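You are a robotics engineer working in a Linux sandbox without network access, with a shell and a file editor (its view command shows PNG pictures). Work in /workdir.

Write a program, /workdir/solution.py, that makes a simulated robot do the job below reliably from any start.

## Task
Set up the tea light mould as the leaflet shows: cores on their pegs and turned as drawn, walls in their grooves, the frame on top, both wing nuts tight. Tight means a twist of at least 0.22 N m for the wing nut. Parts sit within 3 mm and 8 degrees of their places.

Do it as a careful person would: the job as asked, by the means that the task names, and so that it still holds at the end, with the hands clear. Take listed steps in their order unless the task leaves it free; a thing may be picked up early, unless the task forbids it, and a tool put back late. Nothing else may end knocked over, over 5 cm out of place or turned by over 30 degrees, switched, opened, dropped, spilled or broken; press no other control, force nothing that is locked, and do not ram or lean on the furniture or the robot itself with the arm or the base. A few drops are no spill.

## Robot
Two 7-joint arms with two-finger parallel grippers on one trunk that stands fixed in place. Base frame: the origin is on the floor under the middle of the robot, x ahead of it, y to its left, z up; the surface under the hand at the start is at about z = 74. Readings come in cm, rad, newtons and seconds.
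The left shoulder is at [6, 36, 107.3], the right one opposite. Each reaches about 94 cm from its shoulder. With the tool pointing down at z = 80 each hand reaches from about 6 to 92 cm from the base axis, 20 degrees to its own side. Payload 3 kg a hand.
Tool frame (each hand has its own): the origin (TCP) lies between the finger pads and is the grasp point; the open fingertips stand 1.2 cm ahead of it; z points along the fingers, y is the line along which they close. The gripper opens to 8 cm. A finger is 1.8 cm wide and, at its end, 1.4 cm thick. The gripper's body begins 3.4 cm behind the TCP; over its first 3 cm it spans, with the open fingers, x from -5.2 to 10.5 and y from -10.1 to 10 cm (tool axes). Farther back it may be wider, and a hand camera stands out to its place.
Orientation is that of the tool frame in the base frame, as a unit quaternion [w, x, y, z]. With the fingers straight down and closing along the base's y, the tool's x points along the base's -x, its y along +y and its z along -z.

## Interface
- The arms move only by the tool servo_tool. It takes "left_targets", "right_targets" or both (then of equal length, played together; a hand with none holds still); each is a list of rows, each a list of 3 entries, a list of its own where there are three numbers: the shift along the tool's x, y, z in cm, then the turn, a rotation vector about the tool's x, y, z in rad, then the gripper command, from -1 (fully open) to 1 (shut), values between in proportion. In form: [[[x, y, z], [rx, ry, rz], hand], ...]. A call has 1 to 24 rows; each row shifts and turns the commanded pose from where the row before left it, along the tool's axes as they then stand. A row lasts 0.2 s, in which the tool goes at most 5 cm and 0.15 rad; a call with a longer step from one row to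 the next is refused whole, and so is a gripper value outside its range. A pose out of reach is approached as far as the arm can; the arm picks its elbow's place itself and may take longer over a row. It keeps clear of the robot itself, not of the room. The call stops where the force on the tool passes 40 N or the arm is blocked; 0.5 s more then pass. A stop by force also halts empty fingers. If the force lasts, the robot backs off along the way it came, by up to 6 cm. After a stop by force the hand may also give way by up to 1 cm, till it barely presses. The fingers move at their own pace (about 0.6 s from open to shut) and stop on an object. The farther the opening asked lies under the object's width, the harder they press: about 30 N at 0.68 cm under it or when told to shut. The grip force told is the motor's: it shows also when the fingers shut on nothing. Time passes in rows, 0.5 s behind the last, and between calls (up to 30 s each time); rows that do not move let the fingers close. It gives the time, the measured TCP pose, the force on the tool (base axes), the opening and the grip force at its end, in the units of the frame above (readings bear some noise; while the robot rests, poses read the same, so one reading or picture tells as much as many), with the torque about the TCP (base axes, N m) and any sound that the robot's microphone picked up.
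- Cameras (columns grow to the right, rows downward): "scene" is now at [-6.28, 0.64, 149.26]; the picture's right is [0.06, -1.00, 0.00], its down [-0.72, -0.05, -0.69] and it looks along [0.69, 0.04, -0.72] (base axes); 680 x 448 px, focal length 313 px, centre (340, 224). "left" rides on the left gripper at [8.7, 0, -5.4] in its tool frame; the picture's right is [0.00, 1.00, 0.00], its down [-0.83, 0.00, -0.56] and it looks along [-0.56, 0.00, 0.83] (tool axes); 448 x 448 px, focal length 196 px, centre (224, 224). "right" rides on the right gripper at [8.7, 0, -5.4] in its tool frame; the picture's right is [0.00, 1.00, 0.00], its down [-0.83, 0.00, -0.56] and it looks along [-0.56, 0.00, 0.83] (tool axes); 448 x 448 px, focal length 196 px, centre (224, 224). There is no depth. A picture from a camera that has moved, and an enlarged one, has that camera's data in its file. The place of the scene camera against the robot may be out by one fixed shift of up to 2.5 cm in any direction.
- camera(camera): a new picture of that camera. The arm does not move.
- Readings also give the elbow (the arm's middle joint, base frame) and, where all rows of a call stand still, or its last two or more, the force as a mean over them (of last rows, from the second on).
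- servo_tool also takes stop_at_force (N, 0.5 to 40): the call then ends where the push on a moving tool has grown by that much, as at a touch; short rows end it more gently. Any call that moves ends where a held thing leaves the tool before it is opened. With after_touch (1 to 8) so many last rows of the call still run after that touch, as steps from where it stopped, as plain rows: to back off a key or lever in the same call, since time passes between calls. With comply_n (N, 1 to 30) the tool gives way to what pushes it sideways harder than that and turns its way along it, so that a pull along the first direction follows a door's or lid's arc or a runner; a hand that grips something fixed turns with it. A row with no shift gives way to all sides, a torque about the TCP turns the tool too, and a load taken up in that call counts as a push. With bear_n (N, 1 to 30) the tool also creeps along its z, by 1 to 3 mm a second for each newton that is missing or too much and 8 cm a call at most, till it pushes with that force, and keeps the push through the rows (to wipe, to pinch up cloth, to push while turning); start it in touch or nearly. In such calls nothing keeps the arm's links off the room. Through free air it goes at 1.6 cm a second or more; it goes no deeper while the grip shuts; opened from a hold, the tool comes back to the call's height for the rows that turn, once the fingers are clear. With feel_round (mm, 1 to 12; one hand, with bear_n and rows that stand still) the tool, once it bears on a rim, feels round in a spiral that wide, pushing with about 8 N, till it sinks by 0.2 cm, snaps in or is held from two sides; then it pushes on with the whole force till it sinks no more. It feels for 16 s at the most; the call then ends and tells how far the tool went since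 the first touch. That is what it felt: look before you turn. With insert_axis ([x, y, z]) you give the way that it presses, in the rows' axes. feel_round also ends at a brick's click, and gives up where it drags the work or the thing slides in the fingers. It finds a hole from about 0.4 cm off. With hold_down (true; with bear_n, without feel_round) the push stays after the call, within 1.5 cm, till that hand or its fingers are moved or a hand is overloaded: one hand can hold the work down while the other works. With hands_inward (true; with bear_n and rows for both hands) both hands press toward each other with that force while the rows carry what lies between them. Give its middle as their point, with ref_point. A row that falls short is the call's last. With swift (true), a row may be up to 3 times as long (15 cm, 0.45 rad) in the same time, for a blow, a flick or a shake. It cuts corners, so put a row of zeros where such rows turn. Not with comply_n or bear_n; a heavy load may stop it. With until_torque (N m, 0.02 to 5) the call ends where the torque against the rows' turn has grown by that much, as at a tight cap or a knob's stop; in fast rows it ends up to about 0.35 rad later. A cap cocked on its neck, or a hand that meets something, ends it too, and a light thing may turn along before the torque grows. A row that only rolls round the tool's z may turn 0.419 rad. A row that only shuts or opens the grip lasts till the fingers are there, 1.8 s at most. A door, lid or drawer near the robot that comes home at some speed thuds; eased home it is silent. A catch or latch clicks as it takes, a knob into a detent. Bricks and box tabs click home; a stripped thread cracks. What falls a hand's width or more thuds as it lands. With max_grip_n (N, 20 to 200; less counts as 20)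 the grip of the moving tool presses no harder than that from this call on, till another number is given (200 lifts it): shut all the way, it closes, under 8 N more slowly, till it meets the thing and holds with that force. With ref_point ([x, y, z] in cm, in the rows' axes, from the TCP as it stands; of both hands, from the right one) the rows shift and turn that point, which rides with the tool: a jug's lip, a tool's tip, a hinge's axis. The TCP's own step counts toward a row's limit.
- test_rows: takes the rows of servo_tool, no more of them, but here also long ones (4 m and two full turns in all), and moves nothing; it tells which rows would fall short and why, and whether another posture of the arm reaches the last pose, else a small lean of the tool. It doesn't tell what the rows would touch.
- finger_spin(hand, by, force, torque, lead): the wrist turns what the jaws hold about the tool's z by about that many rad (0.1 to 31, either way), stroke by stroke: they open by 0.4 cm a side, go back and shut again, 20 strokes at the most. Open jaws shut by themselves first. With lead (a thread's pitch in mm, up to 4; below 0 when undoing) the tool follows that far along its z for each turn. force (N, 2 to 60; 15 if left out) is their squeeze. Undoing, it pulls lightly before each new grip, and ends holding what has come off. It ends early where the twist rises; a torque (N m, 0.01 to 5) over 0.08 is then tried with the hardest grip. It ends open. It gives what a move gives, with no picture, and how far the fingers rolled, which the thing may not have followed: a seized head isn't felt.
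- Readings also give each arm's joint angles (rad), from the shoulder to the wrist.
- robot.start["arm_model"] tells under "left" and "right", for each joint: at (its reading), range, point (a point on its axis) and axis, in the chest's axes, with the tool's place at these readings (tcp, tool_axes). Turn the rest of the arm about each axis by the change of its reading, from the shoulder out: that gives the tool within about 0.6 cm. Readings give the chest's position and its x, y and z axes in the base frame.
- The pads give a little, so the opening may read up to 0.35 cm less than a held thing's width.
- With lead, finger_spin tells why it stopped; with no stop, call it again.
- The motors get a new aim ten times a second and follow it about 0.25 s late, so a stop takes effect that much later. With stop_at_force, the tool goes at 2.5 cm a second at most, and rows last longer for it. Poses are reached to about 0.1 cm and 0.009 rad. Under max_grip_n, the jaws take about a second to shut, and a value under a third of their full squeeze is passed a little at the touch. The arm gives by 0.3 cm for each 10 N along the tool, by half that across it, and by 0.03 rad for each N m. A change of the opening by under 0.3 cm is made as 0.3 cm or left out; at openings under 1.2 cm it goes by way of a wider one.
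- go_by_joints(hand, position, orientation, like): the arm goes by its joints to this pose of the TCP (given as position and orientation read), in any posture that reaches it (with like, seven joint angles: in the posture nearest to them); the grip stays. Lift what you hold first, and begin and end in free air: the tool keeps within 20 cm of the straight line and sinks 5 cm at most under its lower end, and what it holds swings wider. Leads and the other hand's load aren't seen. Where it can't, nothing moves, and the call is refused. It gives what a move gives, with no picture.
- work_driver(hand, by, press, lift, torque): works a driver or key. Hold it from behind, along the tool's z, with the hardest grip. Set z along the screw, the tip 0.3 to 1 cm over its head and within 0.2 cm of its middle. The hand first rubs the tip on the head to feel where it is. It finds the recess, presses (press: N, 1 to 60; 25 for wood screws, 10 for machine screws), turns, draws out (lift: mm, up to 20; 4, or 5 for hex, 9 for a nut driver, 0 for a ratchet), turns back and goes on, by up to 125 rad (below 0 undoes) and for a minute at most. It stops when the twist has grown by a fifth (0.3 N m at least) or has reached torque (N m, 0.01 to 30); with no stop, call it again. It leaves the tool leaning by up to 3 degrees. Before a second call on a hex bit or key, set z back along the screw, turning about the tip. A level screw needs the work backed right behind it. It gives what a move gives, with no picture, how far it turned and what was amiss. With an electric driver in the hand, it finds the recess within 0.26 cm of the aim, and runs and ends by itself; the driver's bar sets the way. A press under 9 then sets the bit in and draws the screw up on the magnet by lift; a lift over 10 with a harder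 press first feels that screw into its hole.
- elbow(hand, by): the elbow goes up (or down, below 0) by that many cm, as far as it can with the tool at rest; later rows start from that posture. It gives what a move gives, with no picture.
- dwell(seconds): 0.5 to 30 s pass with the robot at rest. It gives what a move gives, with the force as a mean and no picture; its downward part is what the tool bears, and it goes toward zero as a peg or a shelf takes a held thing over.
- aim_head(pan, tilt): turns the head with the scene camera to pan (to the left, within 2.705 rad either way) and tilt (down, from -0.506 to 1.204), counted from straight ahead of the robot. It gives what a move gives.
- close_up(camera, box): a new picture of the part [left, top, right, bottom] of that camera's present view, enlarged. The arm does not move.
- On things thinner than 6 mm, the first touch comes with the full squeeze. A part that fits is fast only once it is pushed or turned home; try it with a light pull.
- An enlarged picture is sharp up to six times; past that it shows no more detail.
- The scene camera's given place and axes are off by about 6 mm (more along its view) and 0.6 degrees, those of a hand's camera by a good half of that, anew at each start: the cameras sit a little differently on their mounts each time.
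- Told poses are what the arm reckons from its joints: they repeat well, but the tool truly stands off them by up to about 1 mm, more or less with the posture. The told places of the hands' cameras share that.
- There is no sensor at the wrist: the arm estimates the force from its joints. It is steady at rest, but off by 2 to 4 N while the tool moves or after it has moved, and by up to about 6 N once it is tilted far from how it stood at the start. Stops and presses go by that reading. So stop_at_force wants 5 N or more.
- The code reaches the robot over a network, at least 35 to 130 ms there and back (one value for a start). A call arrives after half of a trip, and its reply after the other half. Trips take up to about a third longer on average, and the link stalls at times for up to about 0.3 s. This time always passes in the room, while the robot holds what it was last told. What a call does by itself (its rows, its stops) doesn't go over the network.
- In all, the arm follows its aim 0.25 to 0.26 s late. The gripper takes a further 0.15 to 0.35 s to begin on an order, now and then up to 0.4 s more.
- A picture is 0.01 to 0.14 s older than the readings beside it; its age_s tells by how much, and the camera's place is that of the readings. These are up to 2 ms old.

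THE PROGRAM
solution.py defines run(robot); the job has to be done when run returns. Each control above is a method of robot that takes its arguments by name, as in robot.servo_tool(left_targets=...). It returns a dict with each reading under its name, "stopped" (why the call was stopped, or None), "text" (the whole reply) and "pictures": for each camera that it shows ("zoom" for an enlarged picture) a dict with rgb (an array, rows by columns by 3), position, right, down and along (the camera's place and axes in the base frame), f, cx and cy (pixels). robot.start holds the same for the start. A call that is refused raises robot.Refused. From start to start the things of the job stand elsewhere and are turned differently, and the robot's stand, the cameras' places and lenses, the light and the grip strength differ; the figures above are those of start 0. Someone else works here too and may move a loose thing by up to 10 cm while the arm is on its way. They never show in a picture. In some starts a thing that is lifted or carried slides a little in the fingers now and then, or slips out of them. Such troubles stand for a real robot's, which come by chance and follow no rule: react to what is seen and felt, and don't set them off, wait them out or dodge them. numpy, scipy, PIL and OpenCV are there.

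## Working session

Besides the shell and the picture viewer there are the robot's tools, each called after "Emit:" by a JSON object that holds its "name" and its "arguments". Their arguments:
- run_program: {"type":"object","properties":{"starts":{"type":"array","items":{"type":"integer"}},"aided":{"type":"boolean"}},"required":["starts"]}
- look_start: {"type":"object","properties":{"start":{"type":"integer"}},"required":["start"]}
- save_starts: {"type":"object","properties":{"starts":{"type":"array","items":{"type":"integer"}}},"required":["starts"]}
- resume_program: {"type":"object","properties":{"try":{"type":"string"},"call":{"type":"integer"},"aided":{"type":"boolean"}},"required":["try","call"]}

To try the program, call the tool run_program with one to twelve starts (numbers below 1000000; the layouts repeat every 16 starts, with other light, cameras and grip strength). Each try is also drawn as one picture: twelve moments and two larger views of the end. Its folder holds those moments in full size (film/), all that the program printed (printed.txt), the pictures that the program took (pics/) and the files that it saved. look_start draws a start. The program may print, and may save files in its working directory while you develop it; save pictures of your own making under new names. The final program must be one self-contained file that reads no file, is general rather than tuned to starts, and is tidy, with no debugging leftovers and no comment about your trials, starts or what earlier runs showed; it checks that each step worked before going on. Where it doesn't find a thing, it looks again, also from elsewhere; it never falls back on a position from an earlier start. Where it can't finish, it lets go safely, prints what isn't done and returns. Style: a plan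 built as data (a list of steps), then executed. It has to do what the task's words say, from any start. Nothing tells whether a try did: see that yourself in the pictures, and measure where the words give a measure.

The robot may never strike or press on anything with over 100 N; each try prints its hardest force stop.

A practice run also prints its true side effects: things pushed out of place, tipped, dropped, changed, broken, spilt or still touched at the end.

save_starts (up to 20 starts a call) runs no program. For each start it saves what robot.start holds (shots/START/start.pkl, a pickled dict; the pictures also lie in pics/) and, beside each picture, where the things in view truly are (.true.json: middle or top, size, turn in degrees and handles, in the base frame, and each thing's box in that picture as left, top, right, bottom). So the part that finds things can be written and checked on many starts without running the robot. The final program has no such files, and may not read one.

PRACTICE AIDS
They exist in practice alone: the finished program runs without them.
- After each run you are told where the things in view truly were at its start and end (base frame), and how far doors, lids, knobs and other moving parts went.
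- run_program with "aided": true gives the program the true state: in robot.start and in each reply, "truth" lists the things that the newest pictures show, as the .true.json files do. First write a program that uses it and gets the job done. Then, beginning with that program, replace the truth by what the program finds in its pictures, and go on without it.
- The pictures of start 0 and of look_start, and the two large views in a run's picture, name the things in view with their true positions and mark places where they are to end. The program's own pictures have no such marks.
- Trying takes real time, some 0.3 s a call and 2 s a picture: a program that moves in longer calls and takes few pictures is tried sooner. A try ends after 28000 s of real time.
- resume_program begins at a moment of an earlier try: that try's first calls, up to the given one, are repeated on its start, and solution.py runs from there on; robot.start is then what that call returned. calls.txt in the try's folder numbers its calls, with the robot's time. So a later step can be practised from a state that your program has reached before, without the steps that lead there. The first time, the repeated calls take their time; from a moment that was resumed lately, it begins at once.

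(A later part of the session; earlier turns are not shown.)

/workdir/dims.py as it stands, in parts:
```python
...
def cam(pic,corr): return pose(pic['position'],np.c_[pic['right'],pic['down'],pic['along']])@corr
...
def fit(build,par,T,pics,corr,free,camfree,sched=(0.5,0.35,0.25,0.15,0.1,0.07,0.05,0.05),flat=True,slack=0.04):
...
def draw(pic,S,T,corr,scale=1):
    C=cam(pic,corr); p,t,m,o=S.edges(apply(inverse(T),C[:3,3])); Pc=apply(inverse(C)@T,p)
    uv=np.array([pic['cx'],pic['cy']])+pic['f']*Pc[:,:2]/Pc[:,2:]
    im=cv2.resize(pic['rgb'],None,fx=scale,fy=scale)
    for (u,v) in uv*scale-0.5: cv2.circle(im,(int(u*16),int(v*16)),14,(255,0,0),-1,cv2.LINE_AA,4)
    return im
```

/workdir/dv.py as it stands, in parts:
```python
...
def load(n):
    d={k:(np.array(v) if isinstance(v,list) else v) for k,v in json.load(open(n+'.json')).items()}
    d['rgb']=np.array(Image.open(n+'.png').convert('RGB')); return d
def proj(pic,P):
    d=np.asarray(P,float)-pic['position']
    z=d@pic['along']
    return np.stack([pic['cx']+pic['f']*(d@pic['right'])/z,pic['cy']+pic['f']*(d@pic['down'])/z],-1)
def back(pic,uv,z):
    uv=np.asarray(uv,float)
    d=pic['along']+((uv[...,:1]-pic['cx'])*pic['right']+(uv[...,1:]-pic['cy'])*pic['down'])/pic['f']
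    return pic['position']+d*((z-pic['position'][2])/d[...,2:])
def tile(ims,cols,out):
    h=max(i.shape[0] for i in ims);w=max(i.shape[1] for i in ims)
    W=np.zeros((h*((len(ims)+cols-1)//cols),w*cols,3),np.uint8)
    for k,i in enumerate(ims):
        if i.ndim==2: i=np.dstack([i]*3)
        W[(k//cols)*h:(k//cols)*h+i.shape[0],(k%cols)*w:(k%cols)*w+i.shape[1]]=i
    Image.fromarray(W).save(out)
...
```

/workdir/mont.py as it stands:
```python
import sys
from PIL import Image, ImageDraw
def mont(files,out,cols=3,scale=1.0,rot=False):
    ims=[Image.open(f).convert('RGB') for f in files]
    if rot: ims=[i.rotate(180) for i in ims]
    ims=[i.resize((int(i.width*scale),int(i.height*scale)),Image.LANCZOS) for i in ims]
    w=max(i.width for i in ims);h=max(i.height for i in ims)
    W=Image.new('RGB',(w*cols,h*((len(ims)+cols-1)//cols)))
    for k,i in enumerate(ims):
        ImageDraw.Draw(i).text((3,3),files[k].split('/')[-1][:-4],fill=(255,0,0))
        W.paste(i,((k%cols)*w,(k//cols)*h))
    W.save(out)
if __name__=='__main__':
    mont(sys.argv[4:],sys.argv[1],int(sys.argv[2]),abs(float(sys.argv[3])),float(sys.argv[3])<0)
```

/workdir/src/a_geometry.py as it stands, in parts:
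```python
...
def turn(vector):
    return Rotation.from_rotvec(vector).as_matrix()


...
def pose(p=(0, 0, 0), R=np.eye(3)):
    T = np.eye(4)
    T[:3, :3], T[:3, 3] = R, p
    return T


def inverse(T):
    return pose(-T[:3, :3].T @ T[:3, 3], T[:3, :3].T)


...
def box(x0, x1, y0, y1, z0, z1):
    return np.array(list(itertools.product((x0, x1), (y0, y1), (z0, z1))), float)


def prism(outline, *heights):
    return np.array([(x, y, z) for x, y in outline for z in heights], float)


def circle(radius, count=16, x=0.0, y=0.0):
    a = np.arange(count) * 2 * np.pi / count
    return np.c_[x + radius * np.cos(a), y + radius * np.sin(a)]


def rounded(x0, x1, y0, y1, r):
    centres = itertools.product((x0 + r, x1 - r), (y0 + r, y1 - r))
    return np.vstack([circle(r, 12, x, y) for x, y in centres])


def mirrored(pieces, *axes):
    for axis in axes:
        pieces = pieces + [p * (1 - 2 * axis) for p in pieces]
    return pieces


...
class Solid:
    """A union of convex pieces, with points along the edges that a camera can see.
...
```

View /workdir/pics/a.png

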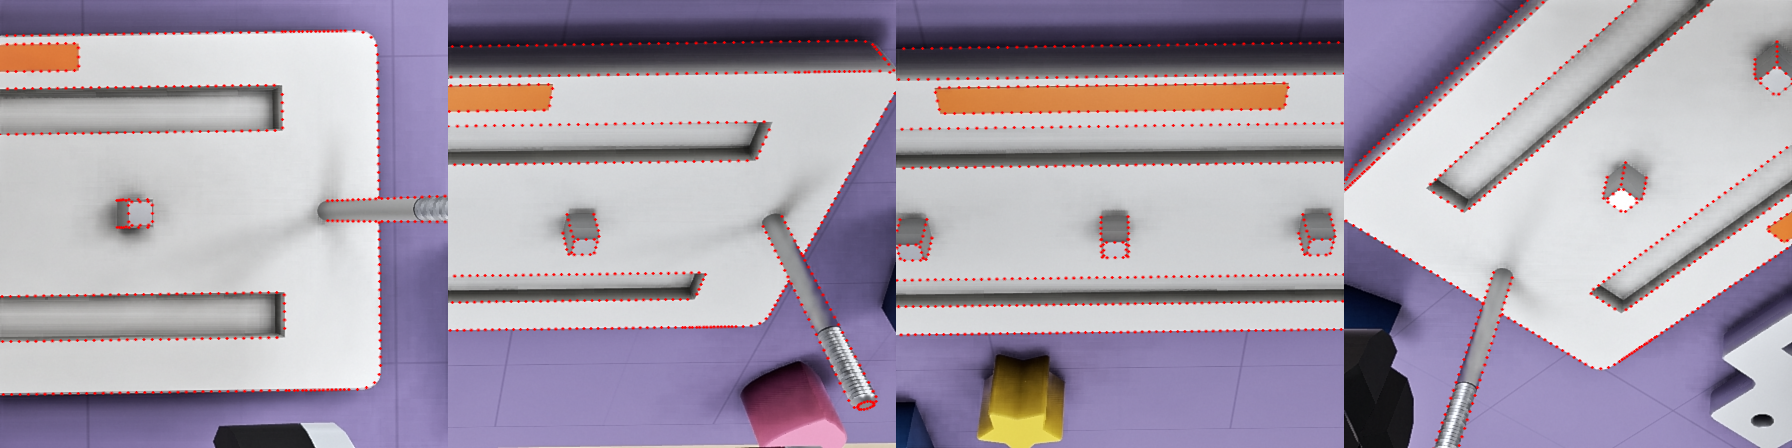

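```bash
cd /workdir; cat > d2.py <<'E'
from dims import *
from dv import back
import pickle
P='runs/008_start3/'; corr=pickle.load(open('corr3.pkl','rb')); ims=[]
def go(build,par,T,names,fixed=(),show=(0,1),**k):
    pics=[load(P+n) for n in names]
    par,T,c,sl=fit(build,par,T,pics,corr,[k for k in par if k not in fixed],False,slack=0.02,**k)
    S=build(**par)
    for i in show: ims.append(draw(pics[i],S,T,sl[tuple(pics[i]['position'])]))
    return par,T
Rz=lambda d:turn(Z*np.radians(d))
def frame(L,W,bl,tw,wl,ww,hx,hr,H):
    pcs=mirrored([box(-bl+.5,bl-.5,ww,W,0,H)],Y)+mirrored([prism([q for q in rounded(0,bl,-W,W,.3) if q[0]>1]+[(wl,W),(wl,-W)],0,H),prism(rounded(wl+.2,L,-tw,tw,.3),0,H)],X)
    return Solid(pcs,[(prism(circle(hr,12,x),H),Z) for x in(-hx,hx)],0.05)
go(frame,dict(L=13.2,W=3.7,bl=10.5,tw=1.7,wl=8.55,ww=2.53,hx=11.9,hr=.4,H=1.0),pose([43,2.9,74.82],Rz(-90)),['frame0','frame0_0','frame0_1','base1','base0','base2'],fixed=('H',),show=(1,))
def wall(L,t,H,gd,gw,g1,g2,gz):
    e=[-L,-g2-gw,-g2+gw,-g1-gw,-g1+gw,g1-gw,g1+gw,g2-gw,g2+gw,L]
    return Solid([box(-L,L,-t,t-gd,0,H),box(-L,L,-t,t,0,gz)]+[box(a,b,-t,t,0,H) for a,b in zip(e[::2],e[1::2])],bevel=0.04)
go(wall,dict(L=10.5,t=.6,H=4.5,gd=.4,gw=.58,g1=3,g2=9,gz=.5),pose([49,41.9,74.82],Rz(144)),[f'wall{i}{s}' for i in range(3) for s in('','_0','_1','_2')],show=(1,5))
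go(lambda L,t,H:Solid([box(-L,L,-t,t,0,H)],bevel=0.06,step=.15),dict(L=2.85,t=.5,H=4),pose([58.1,21.5,74.82],Rz(15)),['cross0','cross1','cross2'],show=(2,))
def star(R,r,w,H):
    k=prism([(w,R),(-w,R),(r*np.sin(np.pi/5),r*np.cos(np.pi/5)),(-r*np.sin(np.pi/5),r*np.cos(np.pi/5)),(0.3,-.3),(-.3,-.3)],0,H)
    return Solid([k@Rz(72*i).T for i in range(5)],bevel=0.06,step=.12)
go(star,dict(R=1.75,r=.95,w=.07,H=2.7),pose([65.2,-0.7,74.82],Rz(-21))@pose([0,-0.16,0]),['star1','star2'],show=(0,),flat=True)
def nut(R,H,t,a,b,c,d,e,f,g,h,i,j,k):
    w=[(.65,a),(b,c),(d,e),(f,g),(h,i),(j,k),(.65,H)]
    wing=np.array([(x,y,z) for x,z in w for y in(-t,t)])
    return Solid([prism(circle(R,24),0,H)]+mirrored([wing],X),[(prism(circle(.36,16),0),-Z),(prism(circle(.36,16),H),Z)],bevel=0.04,step=.1)
Tn=pose([65.0,29.6,75.57],Rz(1)@np.c_[Y,Z,X])
par,T=go(nut,dict(R=.74,H=1.03,t=.2,a=.25,b=1.2,c=.45,d=1.9,e=1.35,f=1.87,g=1.95,h=1.45,i=2.1,j=.98,k=1.85),Tn,['nut0','nut1','nut2'],show=(0,1,2),flat=False)
tile(ims,4,'pics/a.png')
# heart outline
pic=load(P+'heart0'); C=cam(pic,corr); q=dict(pic,position=C[:3,3],right=C[:3,0],down=C[:3,1],along=C[:3,2])
hsv=cv2.cvtColor(cv2.resize(pic['rgb'],None,fx=4,fy=4,interpolation=cv2.INTER_CUBIC),cv2.COLOR_RGB2HSV).astype(int)
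m=((hsv[...,0]>155)&(hsv[...,1]>70)).astype(np.uint8); c=max(cv2.findContours(m,0,1)[0],key=len)[:,0]
W=back(q,(c+.5)/4,74.82+2.64)[:,:2]; W=(W-[66.1,20.1])@Rz(-89.3)[:2,:2]
print(W.min(0),W.max(0)); W-= (W.min(0)+W.max(0))/2
print(cv2.approxPolyDP((W*1000).astype(np.int32),14,True)[:,0].tolist())
E
python3 d2.py | grep -v slack
```

```text
n 2523 mad 0.0114 T [43.039  2.846 74.803] [-0.000e+00  1.000e-02 -8.958e+01] corr [0.141 0.17  0.481] [-0.15  0.07  0.31]
{'L': (13.149, 0.02), 'W': (3.647, 0.006), 'bl': (10.448, 0.018), 'tw': (1.643, 0.01), 'wl': (8.501, 0.014), 'ww': (2.504, 0.006), 'hx': (11.887, 0.023), 'hr': (0.436, 0.012)}
n 3064 mad 0.0056 T [48.969 41.876 74.741] [-2.000e-02 -1.000e-02  1.438e+02] corr [0.141 0.17  0.481] [-0.15  0.07  0.31]
{'L': (10.524, 0.01), 't': (0.571, 0.003), 'H': (4.524, 0.007), 'gd': (0.403, 0.009), 'gw': (0.529, 0.004), 'g1': (3.006, 0.006), 'g2': (9.019, 0.009), 'gz': (0.498, 0.021)}
n 434 mad 0.0026 T [58.116 21.478 74.78 ] [0.000e+00 1.000e-02 1.491e+01] corr [0.141 0.17  0.481] [-0.15  0.07  0.31]
{'L': (2.861, 0.008), 't': (0.466, 0.004), 'H': (4.0, 0.016)}
n 447 mad 0.0081 T [65.146 -0.912 74.692] [ 0.000e+00  1.000e-02 -2.014e+01] corr [0.141 0.17  0.481] [-0.15  0.07  0.31]
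{'R': (1.726, 0.006), 'r': (1.013, 0.01), 'w': (0.07, 0.008), 'H': (2.77, 0.017)}
n 175 mad 0.0109 T [65.126 29.494 75.272] [63.05 70.5  76.43] corr [0.141 0.17  0.481] [-0.15  0.07  0.31]
{'R': (0.759, 0.012), 'H': (0.98, 0.023), 't': (0.249, 0.017), 'a': (0.192, 0.053), 'b': (1.042, 0.068), 'c': (0.551, 0.073), 'd': (1.841, 0.049), 'e': (1.483, 0.079), 'f': (1.954, 0.03), 'g': (2.029, 0.074), 'h': (1.208, 0.05), 'i': (2.175, 0.038), 'j': (0.985, 0.039), 'k': (1.916, 0.072)}
[-1.55724545 -1.58245535] [1.76137652 1.59022671]
[[30, -1583], [690, -1076], [1181, -555], [1497, -60], [1623, 287], [1656, 475], [1622, 962], [1562, 1111], [1296, 1427], [926, 1582], [708, 1583], [519, 1524], [186, 1298], [8, 1070], [-302, 1401], [-682, 1571], [-896, 1579], [-1100, 1531], [-1301, 1421], [-1440, 1288], [-1558, 1113], [-1654, 765], [-1659, 547], [-1578, 151], [-1295, -397], [-754, -1002], [-584, -1168], [-72, -1562]]
```

View /workdir/pics/a.png

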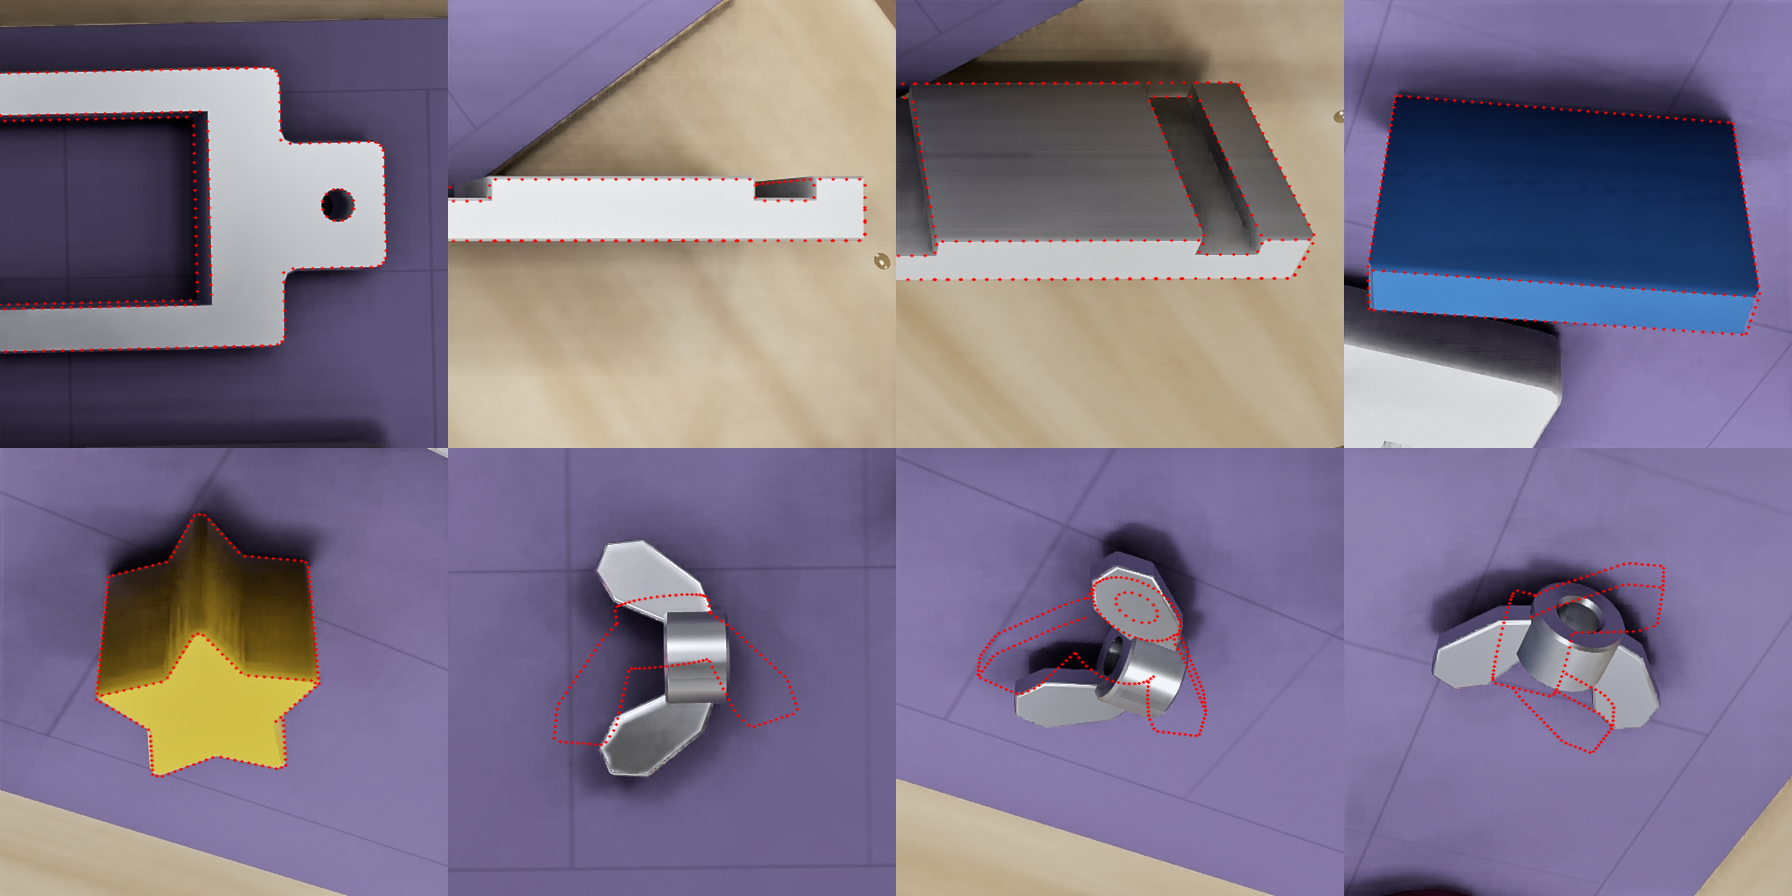

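```bash
cd /workdir; cat > d3.py <<'E'
from dims import *
from dv import back
import pickle
P='runs/008_start3/'; corr=pickle.load(open('corr3.pkl','rb')); ims=[]
Rz=lambda d:turn(Z*np.radians(d))
pic=load(P+'nut0'); C=cam(pic,corr); q=dict(pic,position=C[:3,3],right=C[:3,0],down=C[:3,1],along=C[:3,2])
uv=447-np.array([[168,641],[231,641],[231,731],[168,731],[185,638],[193,611],[248,568],[286,570],[296,596],[281,624],[231,649],[186,734],[196,763],[253,803],[289,799],[298,773],[284,743],[233,722]])+[0,448]
W=back(q,uv,75.6)[:,:2]; c=W[[0,3]].mean(0); print(c); print(np.round((W-c)@Rz(1)[:2,:2],2).tolist())
def nut(R,H,t,a,b,c,d,e,f,g,h,i,j,k,hr):
    w=[(.7,a),(b,c),(d,e),(f,g),(h,i),(j,k),(.6,H)]
    wing=np.array([(x,y,z) for x,z in w for y in(-t,t)])
    return Solid([prism(circle(R,24),0,H)]+mirrored([wing],X),[(prism(circle(hr,16),0),-Z),(prism(circle(hr,16),H),Z)],bevel=0.04,step=.1)
Tn=pose([*c,75.57],Rz(1)@turn(X*np.pi/2))
pics=[load(P+n) for n in ['nut0','nut1','nut2']]
par=dict(R=.74,H=1.03,t=.2,a=.28,b=1.22,c=.43,d=1.9,e=1.35,f=1.85,g=1.95,h=1.45,i=2.1,j=.98,k=1.85,hr=.37)
par,T,c,sl=fit(nut,par,Tn,pics,corr,list(par),False,slack=0.02,flat=False,sched=(.3,.3,.2,.15,.1,.07,.05,.05))
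print(T.round(2))
S=nut(**par); tile([draw(p,S,T,sl[tuple(p['position'])]) for p in pics],3,'pics/a.png')
E
python3 d3.py | grep -v slack
```

```text
[66.01042044 30.53545411]
[[0.72, -0.02], [0.7, -1.02], [-0.74, -0.99], [-0.72, 0.02], [0.76, -0.29], [1.19, -0.42], [1.85, -1.31], [1.81, -1.92], [1.39, -2.07], [0.95, -1.82], [0.57, -1.02], [-0.77, -0.27], [-1.24, -0.42], [-1.89, -1.31], [-1.84, -1.89], [-1.43, -2.04], [-0.95, -1.83], [-0.6, -1.02]]
n 541 mad 0.0052 T [66.024 30.518 75.492] [90.26  0.83  0.56] corr [0.141 0.17  0.481] [-0.15  0.07  0.31]
{'R': (0.762, 0.007), 'H': (0.962, 0.011), 't': (0.175, 0.008), 'a': (0.192, 0.025), 'b': (1.196, 0.028), 'c': (0.374, 0.03), 'd': (1.887, 0.017), 'e': (1.273, 0.027), 'f': (1.816, 0.018), 'g': (1.855, 0.027), 'h': (1.397, 0.031), 'i': (2.025, 0.018), 'j': (0.905, 0.021), 'k': (1.752, 0.029), 'hr': (0.34, 0.018)}
[[ 1.000e+00  0.000e+00  2.000e-02  6.602e+01]
 [ 2.000e-02 -0.000e+00 -1.000e+00  3.052e+01]
 [-0.000e+00  1.000e+00 -0.000e+00  7.549e+01]
 [ 0.000e+00  0.000e+00  0.000e+00  1.000e+00]]
```

View /workdir/pics/a.png

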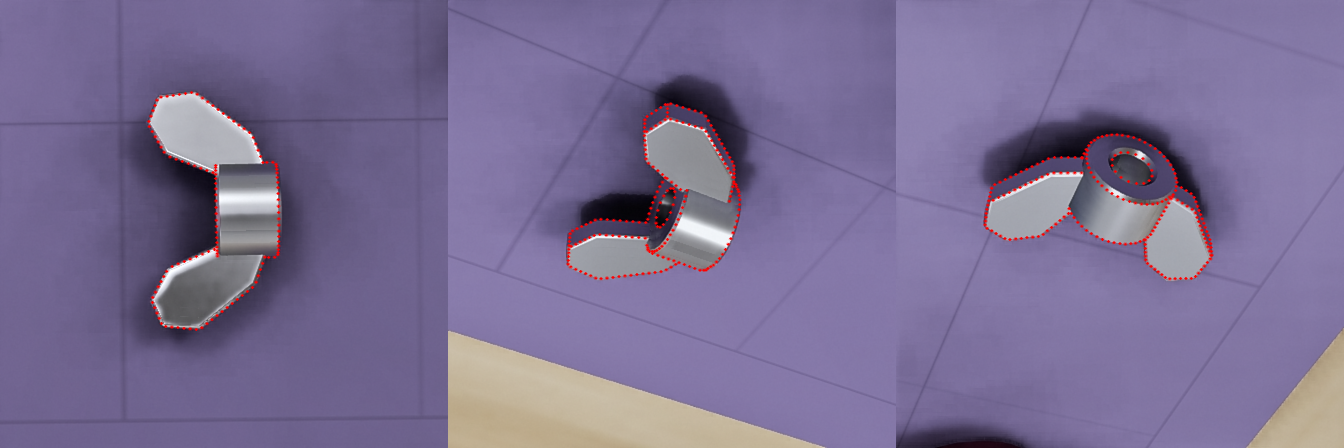

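```bash
cd /workdir
python3 - <<'E'
from dv import *
import collections
D=collections.defaultdict(list)
for s in range(16):
    tr=json.load(open(f'survey/{s}/truth.json')); bd=[t for t in tr if t['name']=='work board'][0]['centre']
    for n in ('left0','left1','right0','right1'):
        p=load(f'survey/{s}/{n}'); im=cv2.GaussianBlur(p['rgb'].astype(np.float32),(0,0),0.8)+4
        ch=np.dstack([np.log(im[...,0]/im[...,1]),np.log(im[...,2]/im[...,1]),im.max(2)])
        def at(P):
            uv=proj(p,P).reshape(-1,2).astype(int); ok=(uv[:,0]>3)&(uv[:,0]<444)&(uv[:,1]>3)&(uv[:,1]<275); uv=uv[ok]
            return ch[uv[:,1],uv[:,0]]
        g=np.mgrid[-15:15:1,-38:38:1].reshape(2,-1).T
        b=np.median(at(np.c_[g+bd[:2],np.full(len(g),74.8)]),0); D['board'].append(b)
        g2=np.mgrid[-15:15:1,44:56:1].reshape(2,-1).T; g2=np.r_[g2,-g2]
        w=at(np.c_[g2+bd[:2],np.full(len(g2),74)])
        if len(w)>30: D['wood'].append(np.median(w,0)); D['wood-b'].append(np.median(w,0)-b*[1,1,0])
        D['palm'].append(np.median(ch[420:440,100:350].reshape(-1,3),0))
        for t in tr:
            if t['name'] in('star core','heart core','hexagon core','cross wall','wing nut','grooved wall','mould base'):
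                P=np.r_[t['centre'][:2],t['foot_top_z'][1]-0.3]
                if t['name']=='mould base': P=np.r_[P[0],P[1]+3,76.3]
                v=at(P)
                if len(v): D[t['name']].append(v[0]); D[t['name']+'-b'].append(v[0]-b*[1,1,0])
for k,v in D.items(): print(k.ljust(16),np.percentile(v,[3,50,97],axis=0).T.round(2).tolist())
E
```

```text
board            [[0.07, 0.09, 0.17], [0.23, 0.27, 0.31], [146.29, 175.72, 205.28]]
wood             [[0.07, 0.11, 0.2], [-0.27, -0.2, -0.15], [151.36, 193.78, 238.57]]
wood-b           [[-0.01, 0.01, 0.04], [-0.5, -0.48, -0.43], [151.36, 193.78, 238.57]]
palm             [[-0.03, 0.01, 0.07], [-0.03, 0.01, 0.05], [151.84, 194.49, 229.92]]
mould base       [[-0.02, 0.01, 0.08], [-0.06, -0.01, 0.01], [193.31, 237.81, 258.89]]
mould base-b     [[-0.11, -0.09, -0.08], [-0.31, -0.29, -0.27], [193.31, 237.81, 258.89]]
heart core       [[0.22, 0.35, 0.59], [0.07, 0.16, 0.26], [193.11, 248.88, 258.89]]
heart core-b     [[0.12, 0.25, 0.48], [-0.17, -0.11, -0.03], [193.11, 248.88, 258.89]]
grooved wall     [[-0.03, 0.01, 0.18], [-0.09, -0.01, 0.03], [148.33, 229.14, 257.85]]
grooved wall-b   [[-0.12, -0.09, -0.06], [-0.31, -0.28, -0.25], [148.33, 229.14, 257.85]]
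cross wall       [[-0.74, -0.45, -0.08], [0.12, 0.36, 0.54], [116.16, 184.65, 232.79]]
cross wall-b     [[-0.85, -0.55, -0.16], [-0.15, 0.08, 0.28], [116.16, 184.65, 232.79]]
wing nut         [[-0.02, 0.03, 0.17], [-0.11, 0.05, 0.29], [54.13, 140.29, 225.21]]
wing nut-b       [[-0.1, -0.07, 0.02], [-0.38, -0.24, 0.03], [54.13, 140.29, 225.21]]
star core        [[0.02, 0.09, 0.21], [-1.34, -0.97, -0.47], [173.32, 235.35, 258.87]]
star core-b      [[-0.08, 0.0, 0.08], [-1.61, -1.23, -0.77], [173.32, 235.35, 258.87]]
hexagon core     [[-0.65, -0.55, -0.31], [-0.32, -0.24, -0.14], [137.78, 192.9, 228.53]]
hexagon core-b   [[-0.74, -0.64, -0.4], [-0.59, -0.52, -0.42], [137.78, 192.9, 228.53]]
```

```bash
cd /workdir; cat > d4.py <<'E'
from dims import *
import pickle,json
Rz=lambda d:turn(Z*np.radians(d))
# leaflet dims from survey views + scene
for s in (1,3,9,13):
    tr={t['name']:t for t in json.load(open(f'survey/{s}/truth.json'))}
    L=tr.get('mould leaflet') or [t for t in json.load(open(f'shots/{s}/pics/000_scene.true.json'))['things']+json.load(open(f'shots/{s}/pics/000_left.true.json'))['things']+json.load(open(f'shots/{s}/pics/000_right.true.json'))['things'] if t['name']=='mould leaflet'][0]
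    def leaf(w,h,lean,y0):
        return Solid([box(-w,w,0,.3,0,h)@turn(-X*lean).T+[0,y0,0.1]],step=.6)
    T=pose([*L['centre'][:2],74],Rz(L['yaw']))
    pics=[load(f'survey/{s}/{n}') for n in('left0','left1','right0','right1')]+[dict(load(f'survey/{s}/scene'),held=1)]
    par=dict(w=21,h=28,lean=.35,y0=-9.6)
    import dims
    par,T2,c,sl=fit(leaf,par,T,pics,np.eye(4),['w','h','lean'],False,slack=.3,sched=(2,2,1.5,1,.7,.5,.29,.29,.29,.29,.29))
    print((inverse(T)@T2)[:3,3])
tile([draw(p,leaf(**par),T2,sl[tuple(p['position'])]) for p in pics[1::2]+pics[4:]],3,'pics/a.png')
# table extents
from dv import proj
for s in range(16):
    tr={t['name']:t for t in json.load(open(f'survey/{s}/truth.json'))}; b=tr['work board']['centre']
    p=load(f'survey/{s}/right0'); im=p['rgb'].astype(float)+4; out=[]
    for dx in (-12,12):
        ys=np.arange(b[1]-44,b[1]-80,-.25); uv=proj(p,np.c_[np.full(len(ys),b[0]+dx),ys,np.full(len(ys),74)]).astype(int).clip(0,447)
        v=im[uv[:,1],uv[:,0]]; w=np.log(v[:,2]/v[:,0])<-.2; out.append(round(ys[np.where(w)[0].max()],1))
    print(s,b[:2],out,end='; ')
E
python3 d4.py | grep -v slack
```

```text
n 296 mad 0.1618 T [84.332  6.658 73.999] [  0.    -0.   -97.52] corr [ 0. -0. -0.] [ 0.  0. -0.]
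{'w': (20.968, 0.086), 'h': (27.969, 0.088), 'lean': (0.352, 0.1)}
[-0.51663332 -0.42425897 -0.00099124]
n 286 mad 0.1505 T [94.201  9.756 74.   ] [   0.    -0.  -102.8] corr [ 0.  0. -0.] [-0.  0. -0.]
{'w': (21.004, 0.093), 'h': (28.003, 0.094), 'lean': (0.358, 0.099)}
[-7.50235761e-01  2.20436390e+00  8.76214240e-05]
n 254 mad 0.1809 T [84.65  18.013 74.   ] [  0.     0.   -87.23] corr [ 0. -0. -0.] [ 0. -0.  0.]
{'w': (20.991, 0.09), 'h': (27.965, 0.09), 'lean': (0.349, 0.099)}
[-1.74193655e+00  7.90052750e-01 -3.87558394e-04]
n 287 mad 0.059 T [87.877 10.505 74.   ] [  0.     0.   -75.75] corr [ 0. -0. -0.] [ 0.  0. -0.]
{'w': (20.984, 0.086), 'h': (27.971, 0.083), 'lean': (0.331, 0.097)}
[-9.61824129e-01  1.63506217e+00 -2.63187395e-04]
0 [63.4, 9.9] [np.float64(-57.4), np.float64(-57.1)]; 1 [51.2, 9.9] [np.float64(-52.8), np.float64(-53.1)]; 2 [51.6, 0.8] [np.float64(-62.4), np.float64(-62.7)]; 3 [54.8, 3.0] [np.float64(-57.8), np.float64(-57.8)]; 4 [60.3, 8.6] [np.float64(-52.6), np.float64(-52.6)]; 5 [65.6, 0.0] [np.float64(-62.2), np.float64(-62.0)]; 6 [48.3, 3.3] [np.float64(-62.7), np.float64(-62.4)]; 7 [56.2, 4.9] [np.float64(-58.1), np.float64(-58.1)]; 8 [52.9, 4.3] [np.float64(-62.0), np.float64(-62.0)]; 9 [51.7, 7.4] [np.float64(-53.1), np.float64(-53.1)]; 10 [57.3, 11.3] [np.float64(-53.2), np.float64(-53.2)]; 11 [68.1, -2.8] [np.float64(-62.6), np.float64(-62.6)]; 12 [51.8, 10.8] [np.float64(-53.2), np.float64(-53.0)]; 13 [50.1, 0.2] [np.float64(-62.3), np.float64(-62.3)]; 14 [46.6, 3.6] [np.float64(-57.9), np.float64(-57.9)]; 15 [61.6, 4.3] [np.float64(-58.0), np.float64(-58.0)]; 
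```

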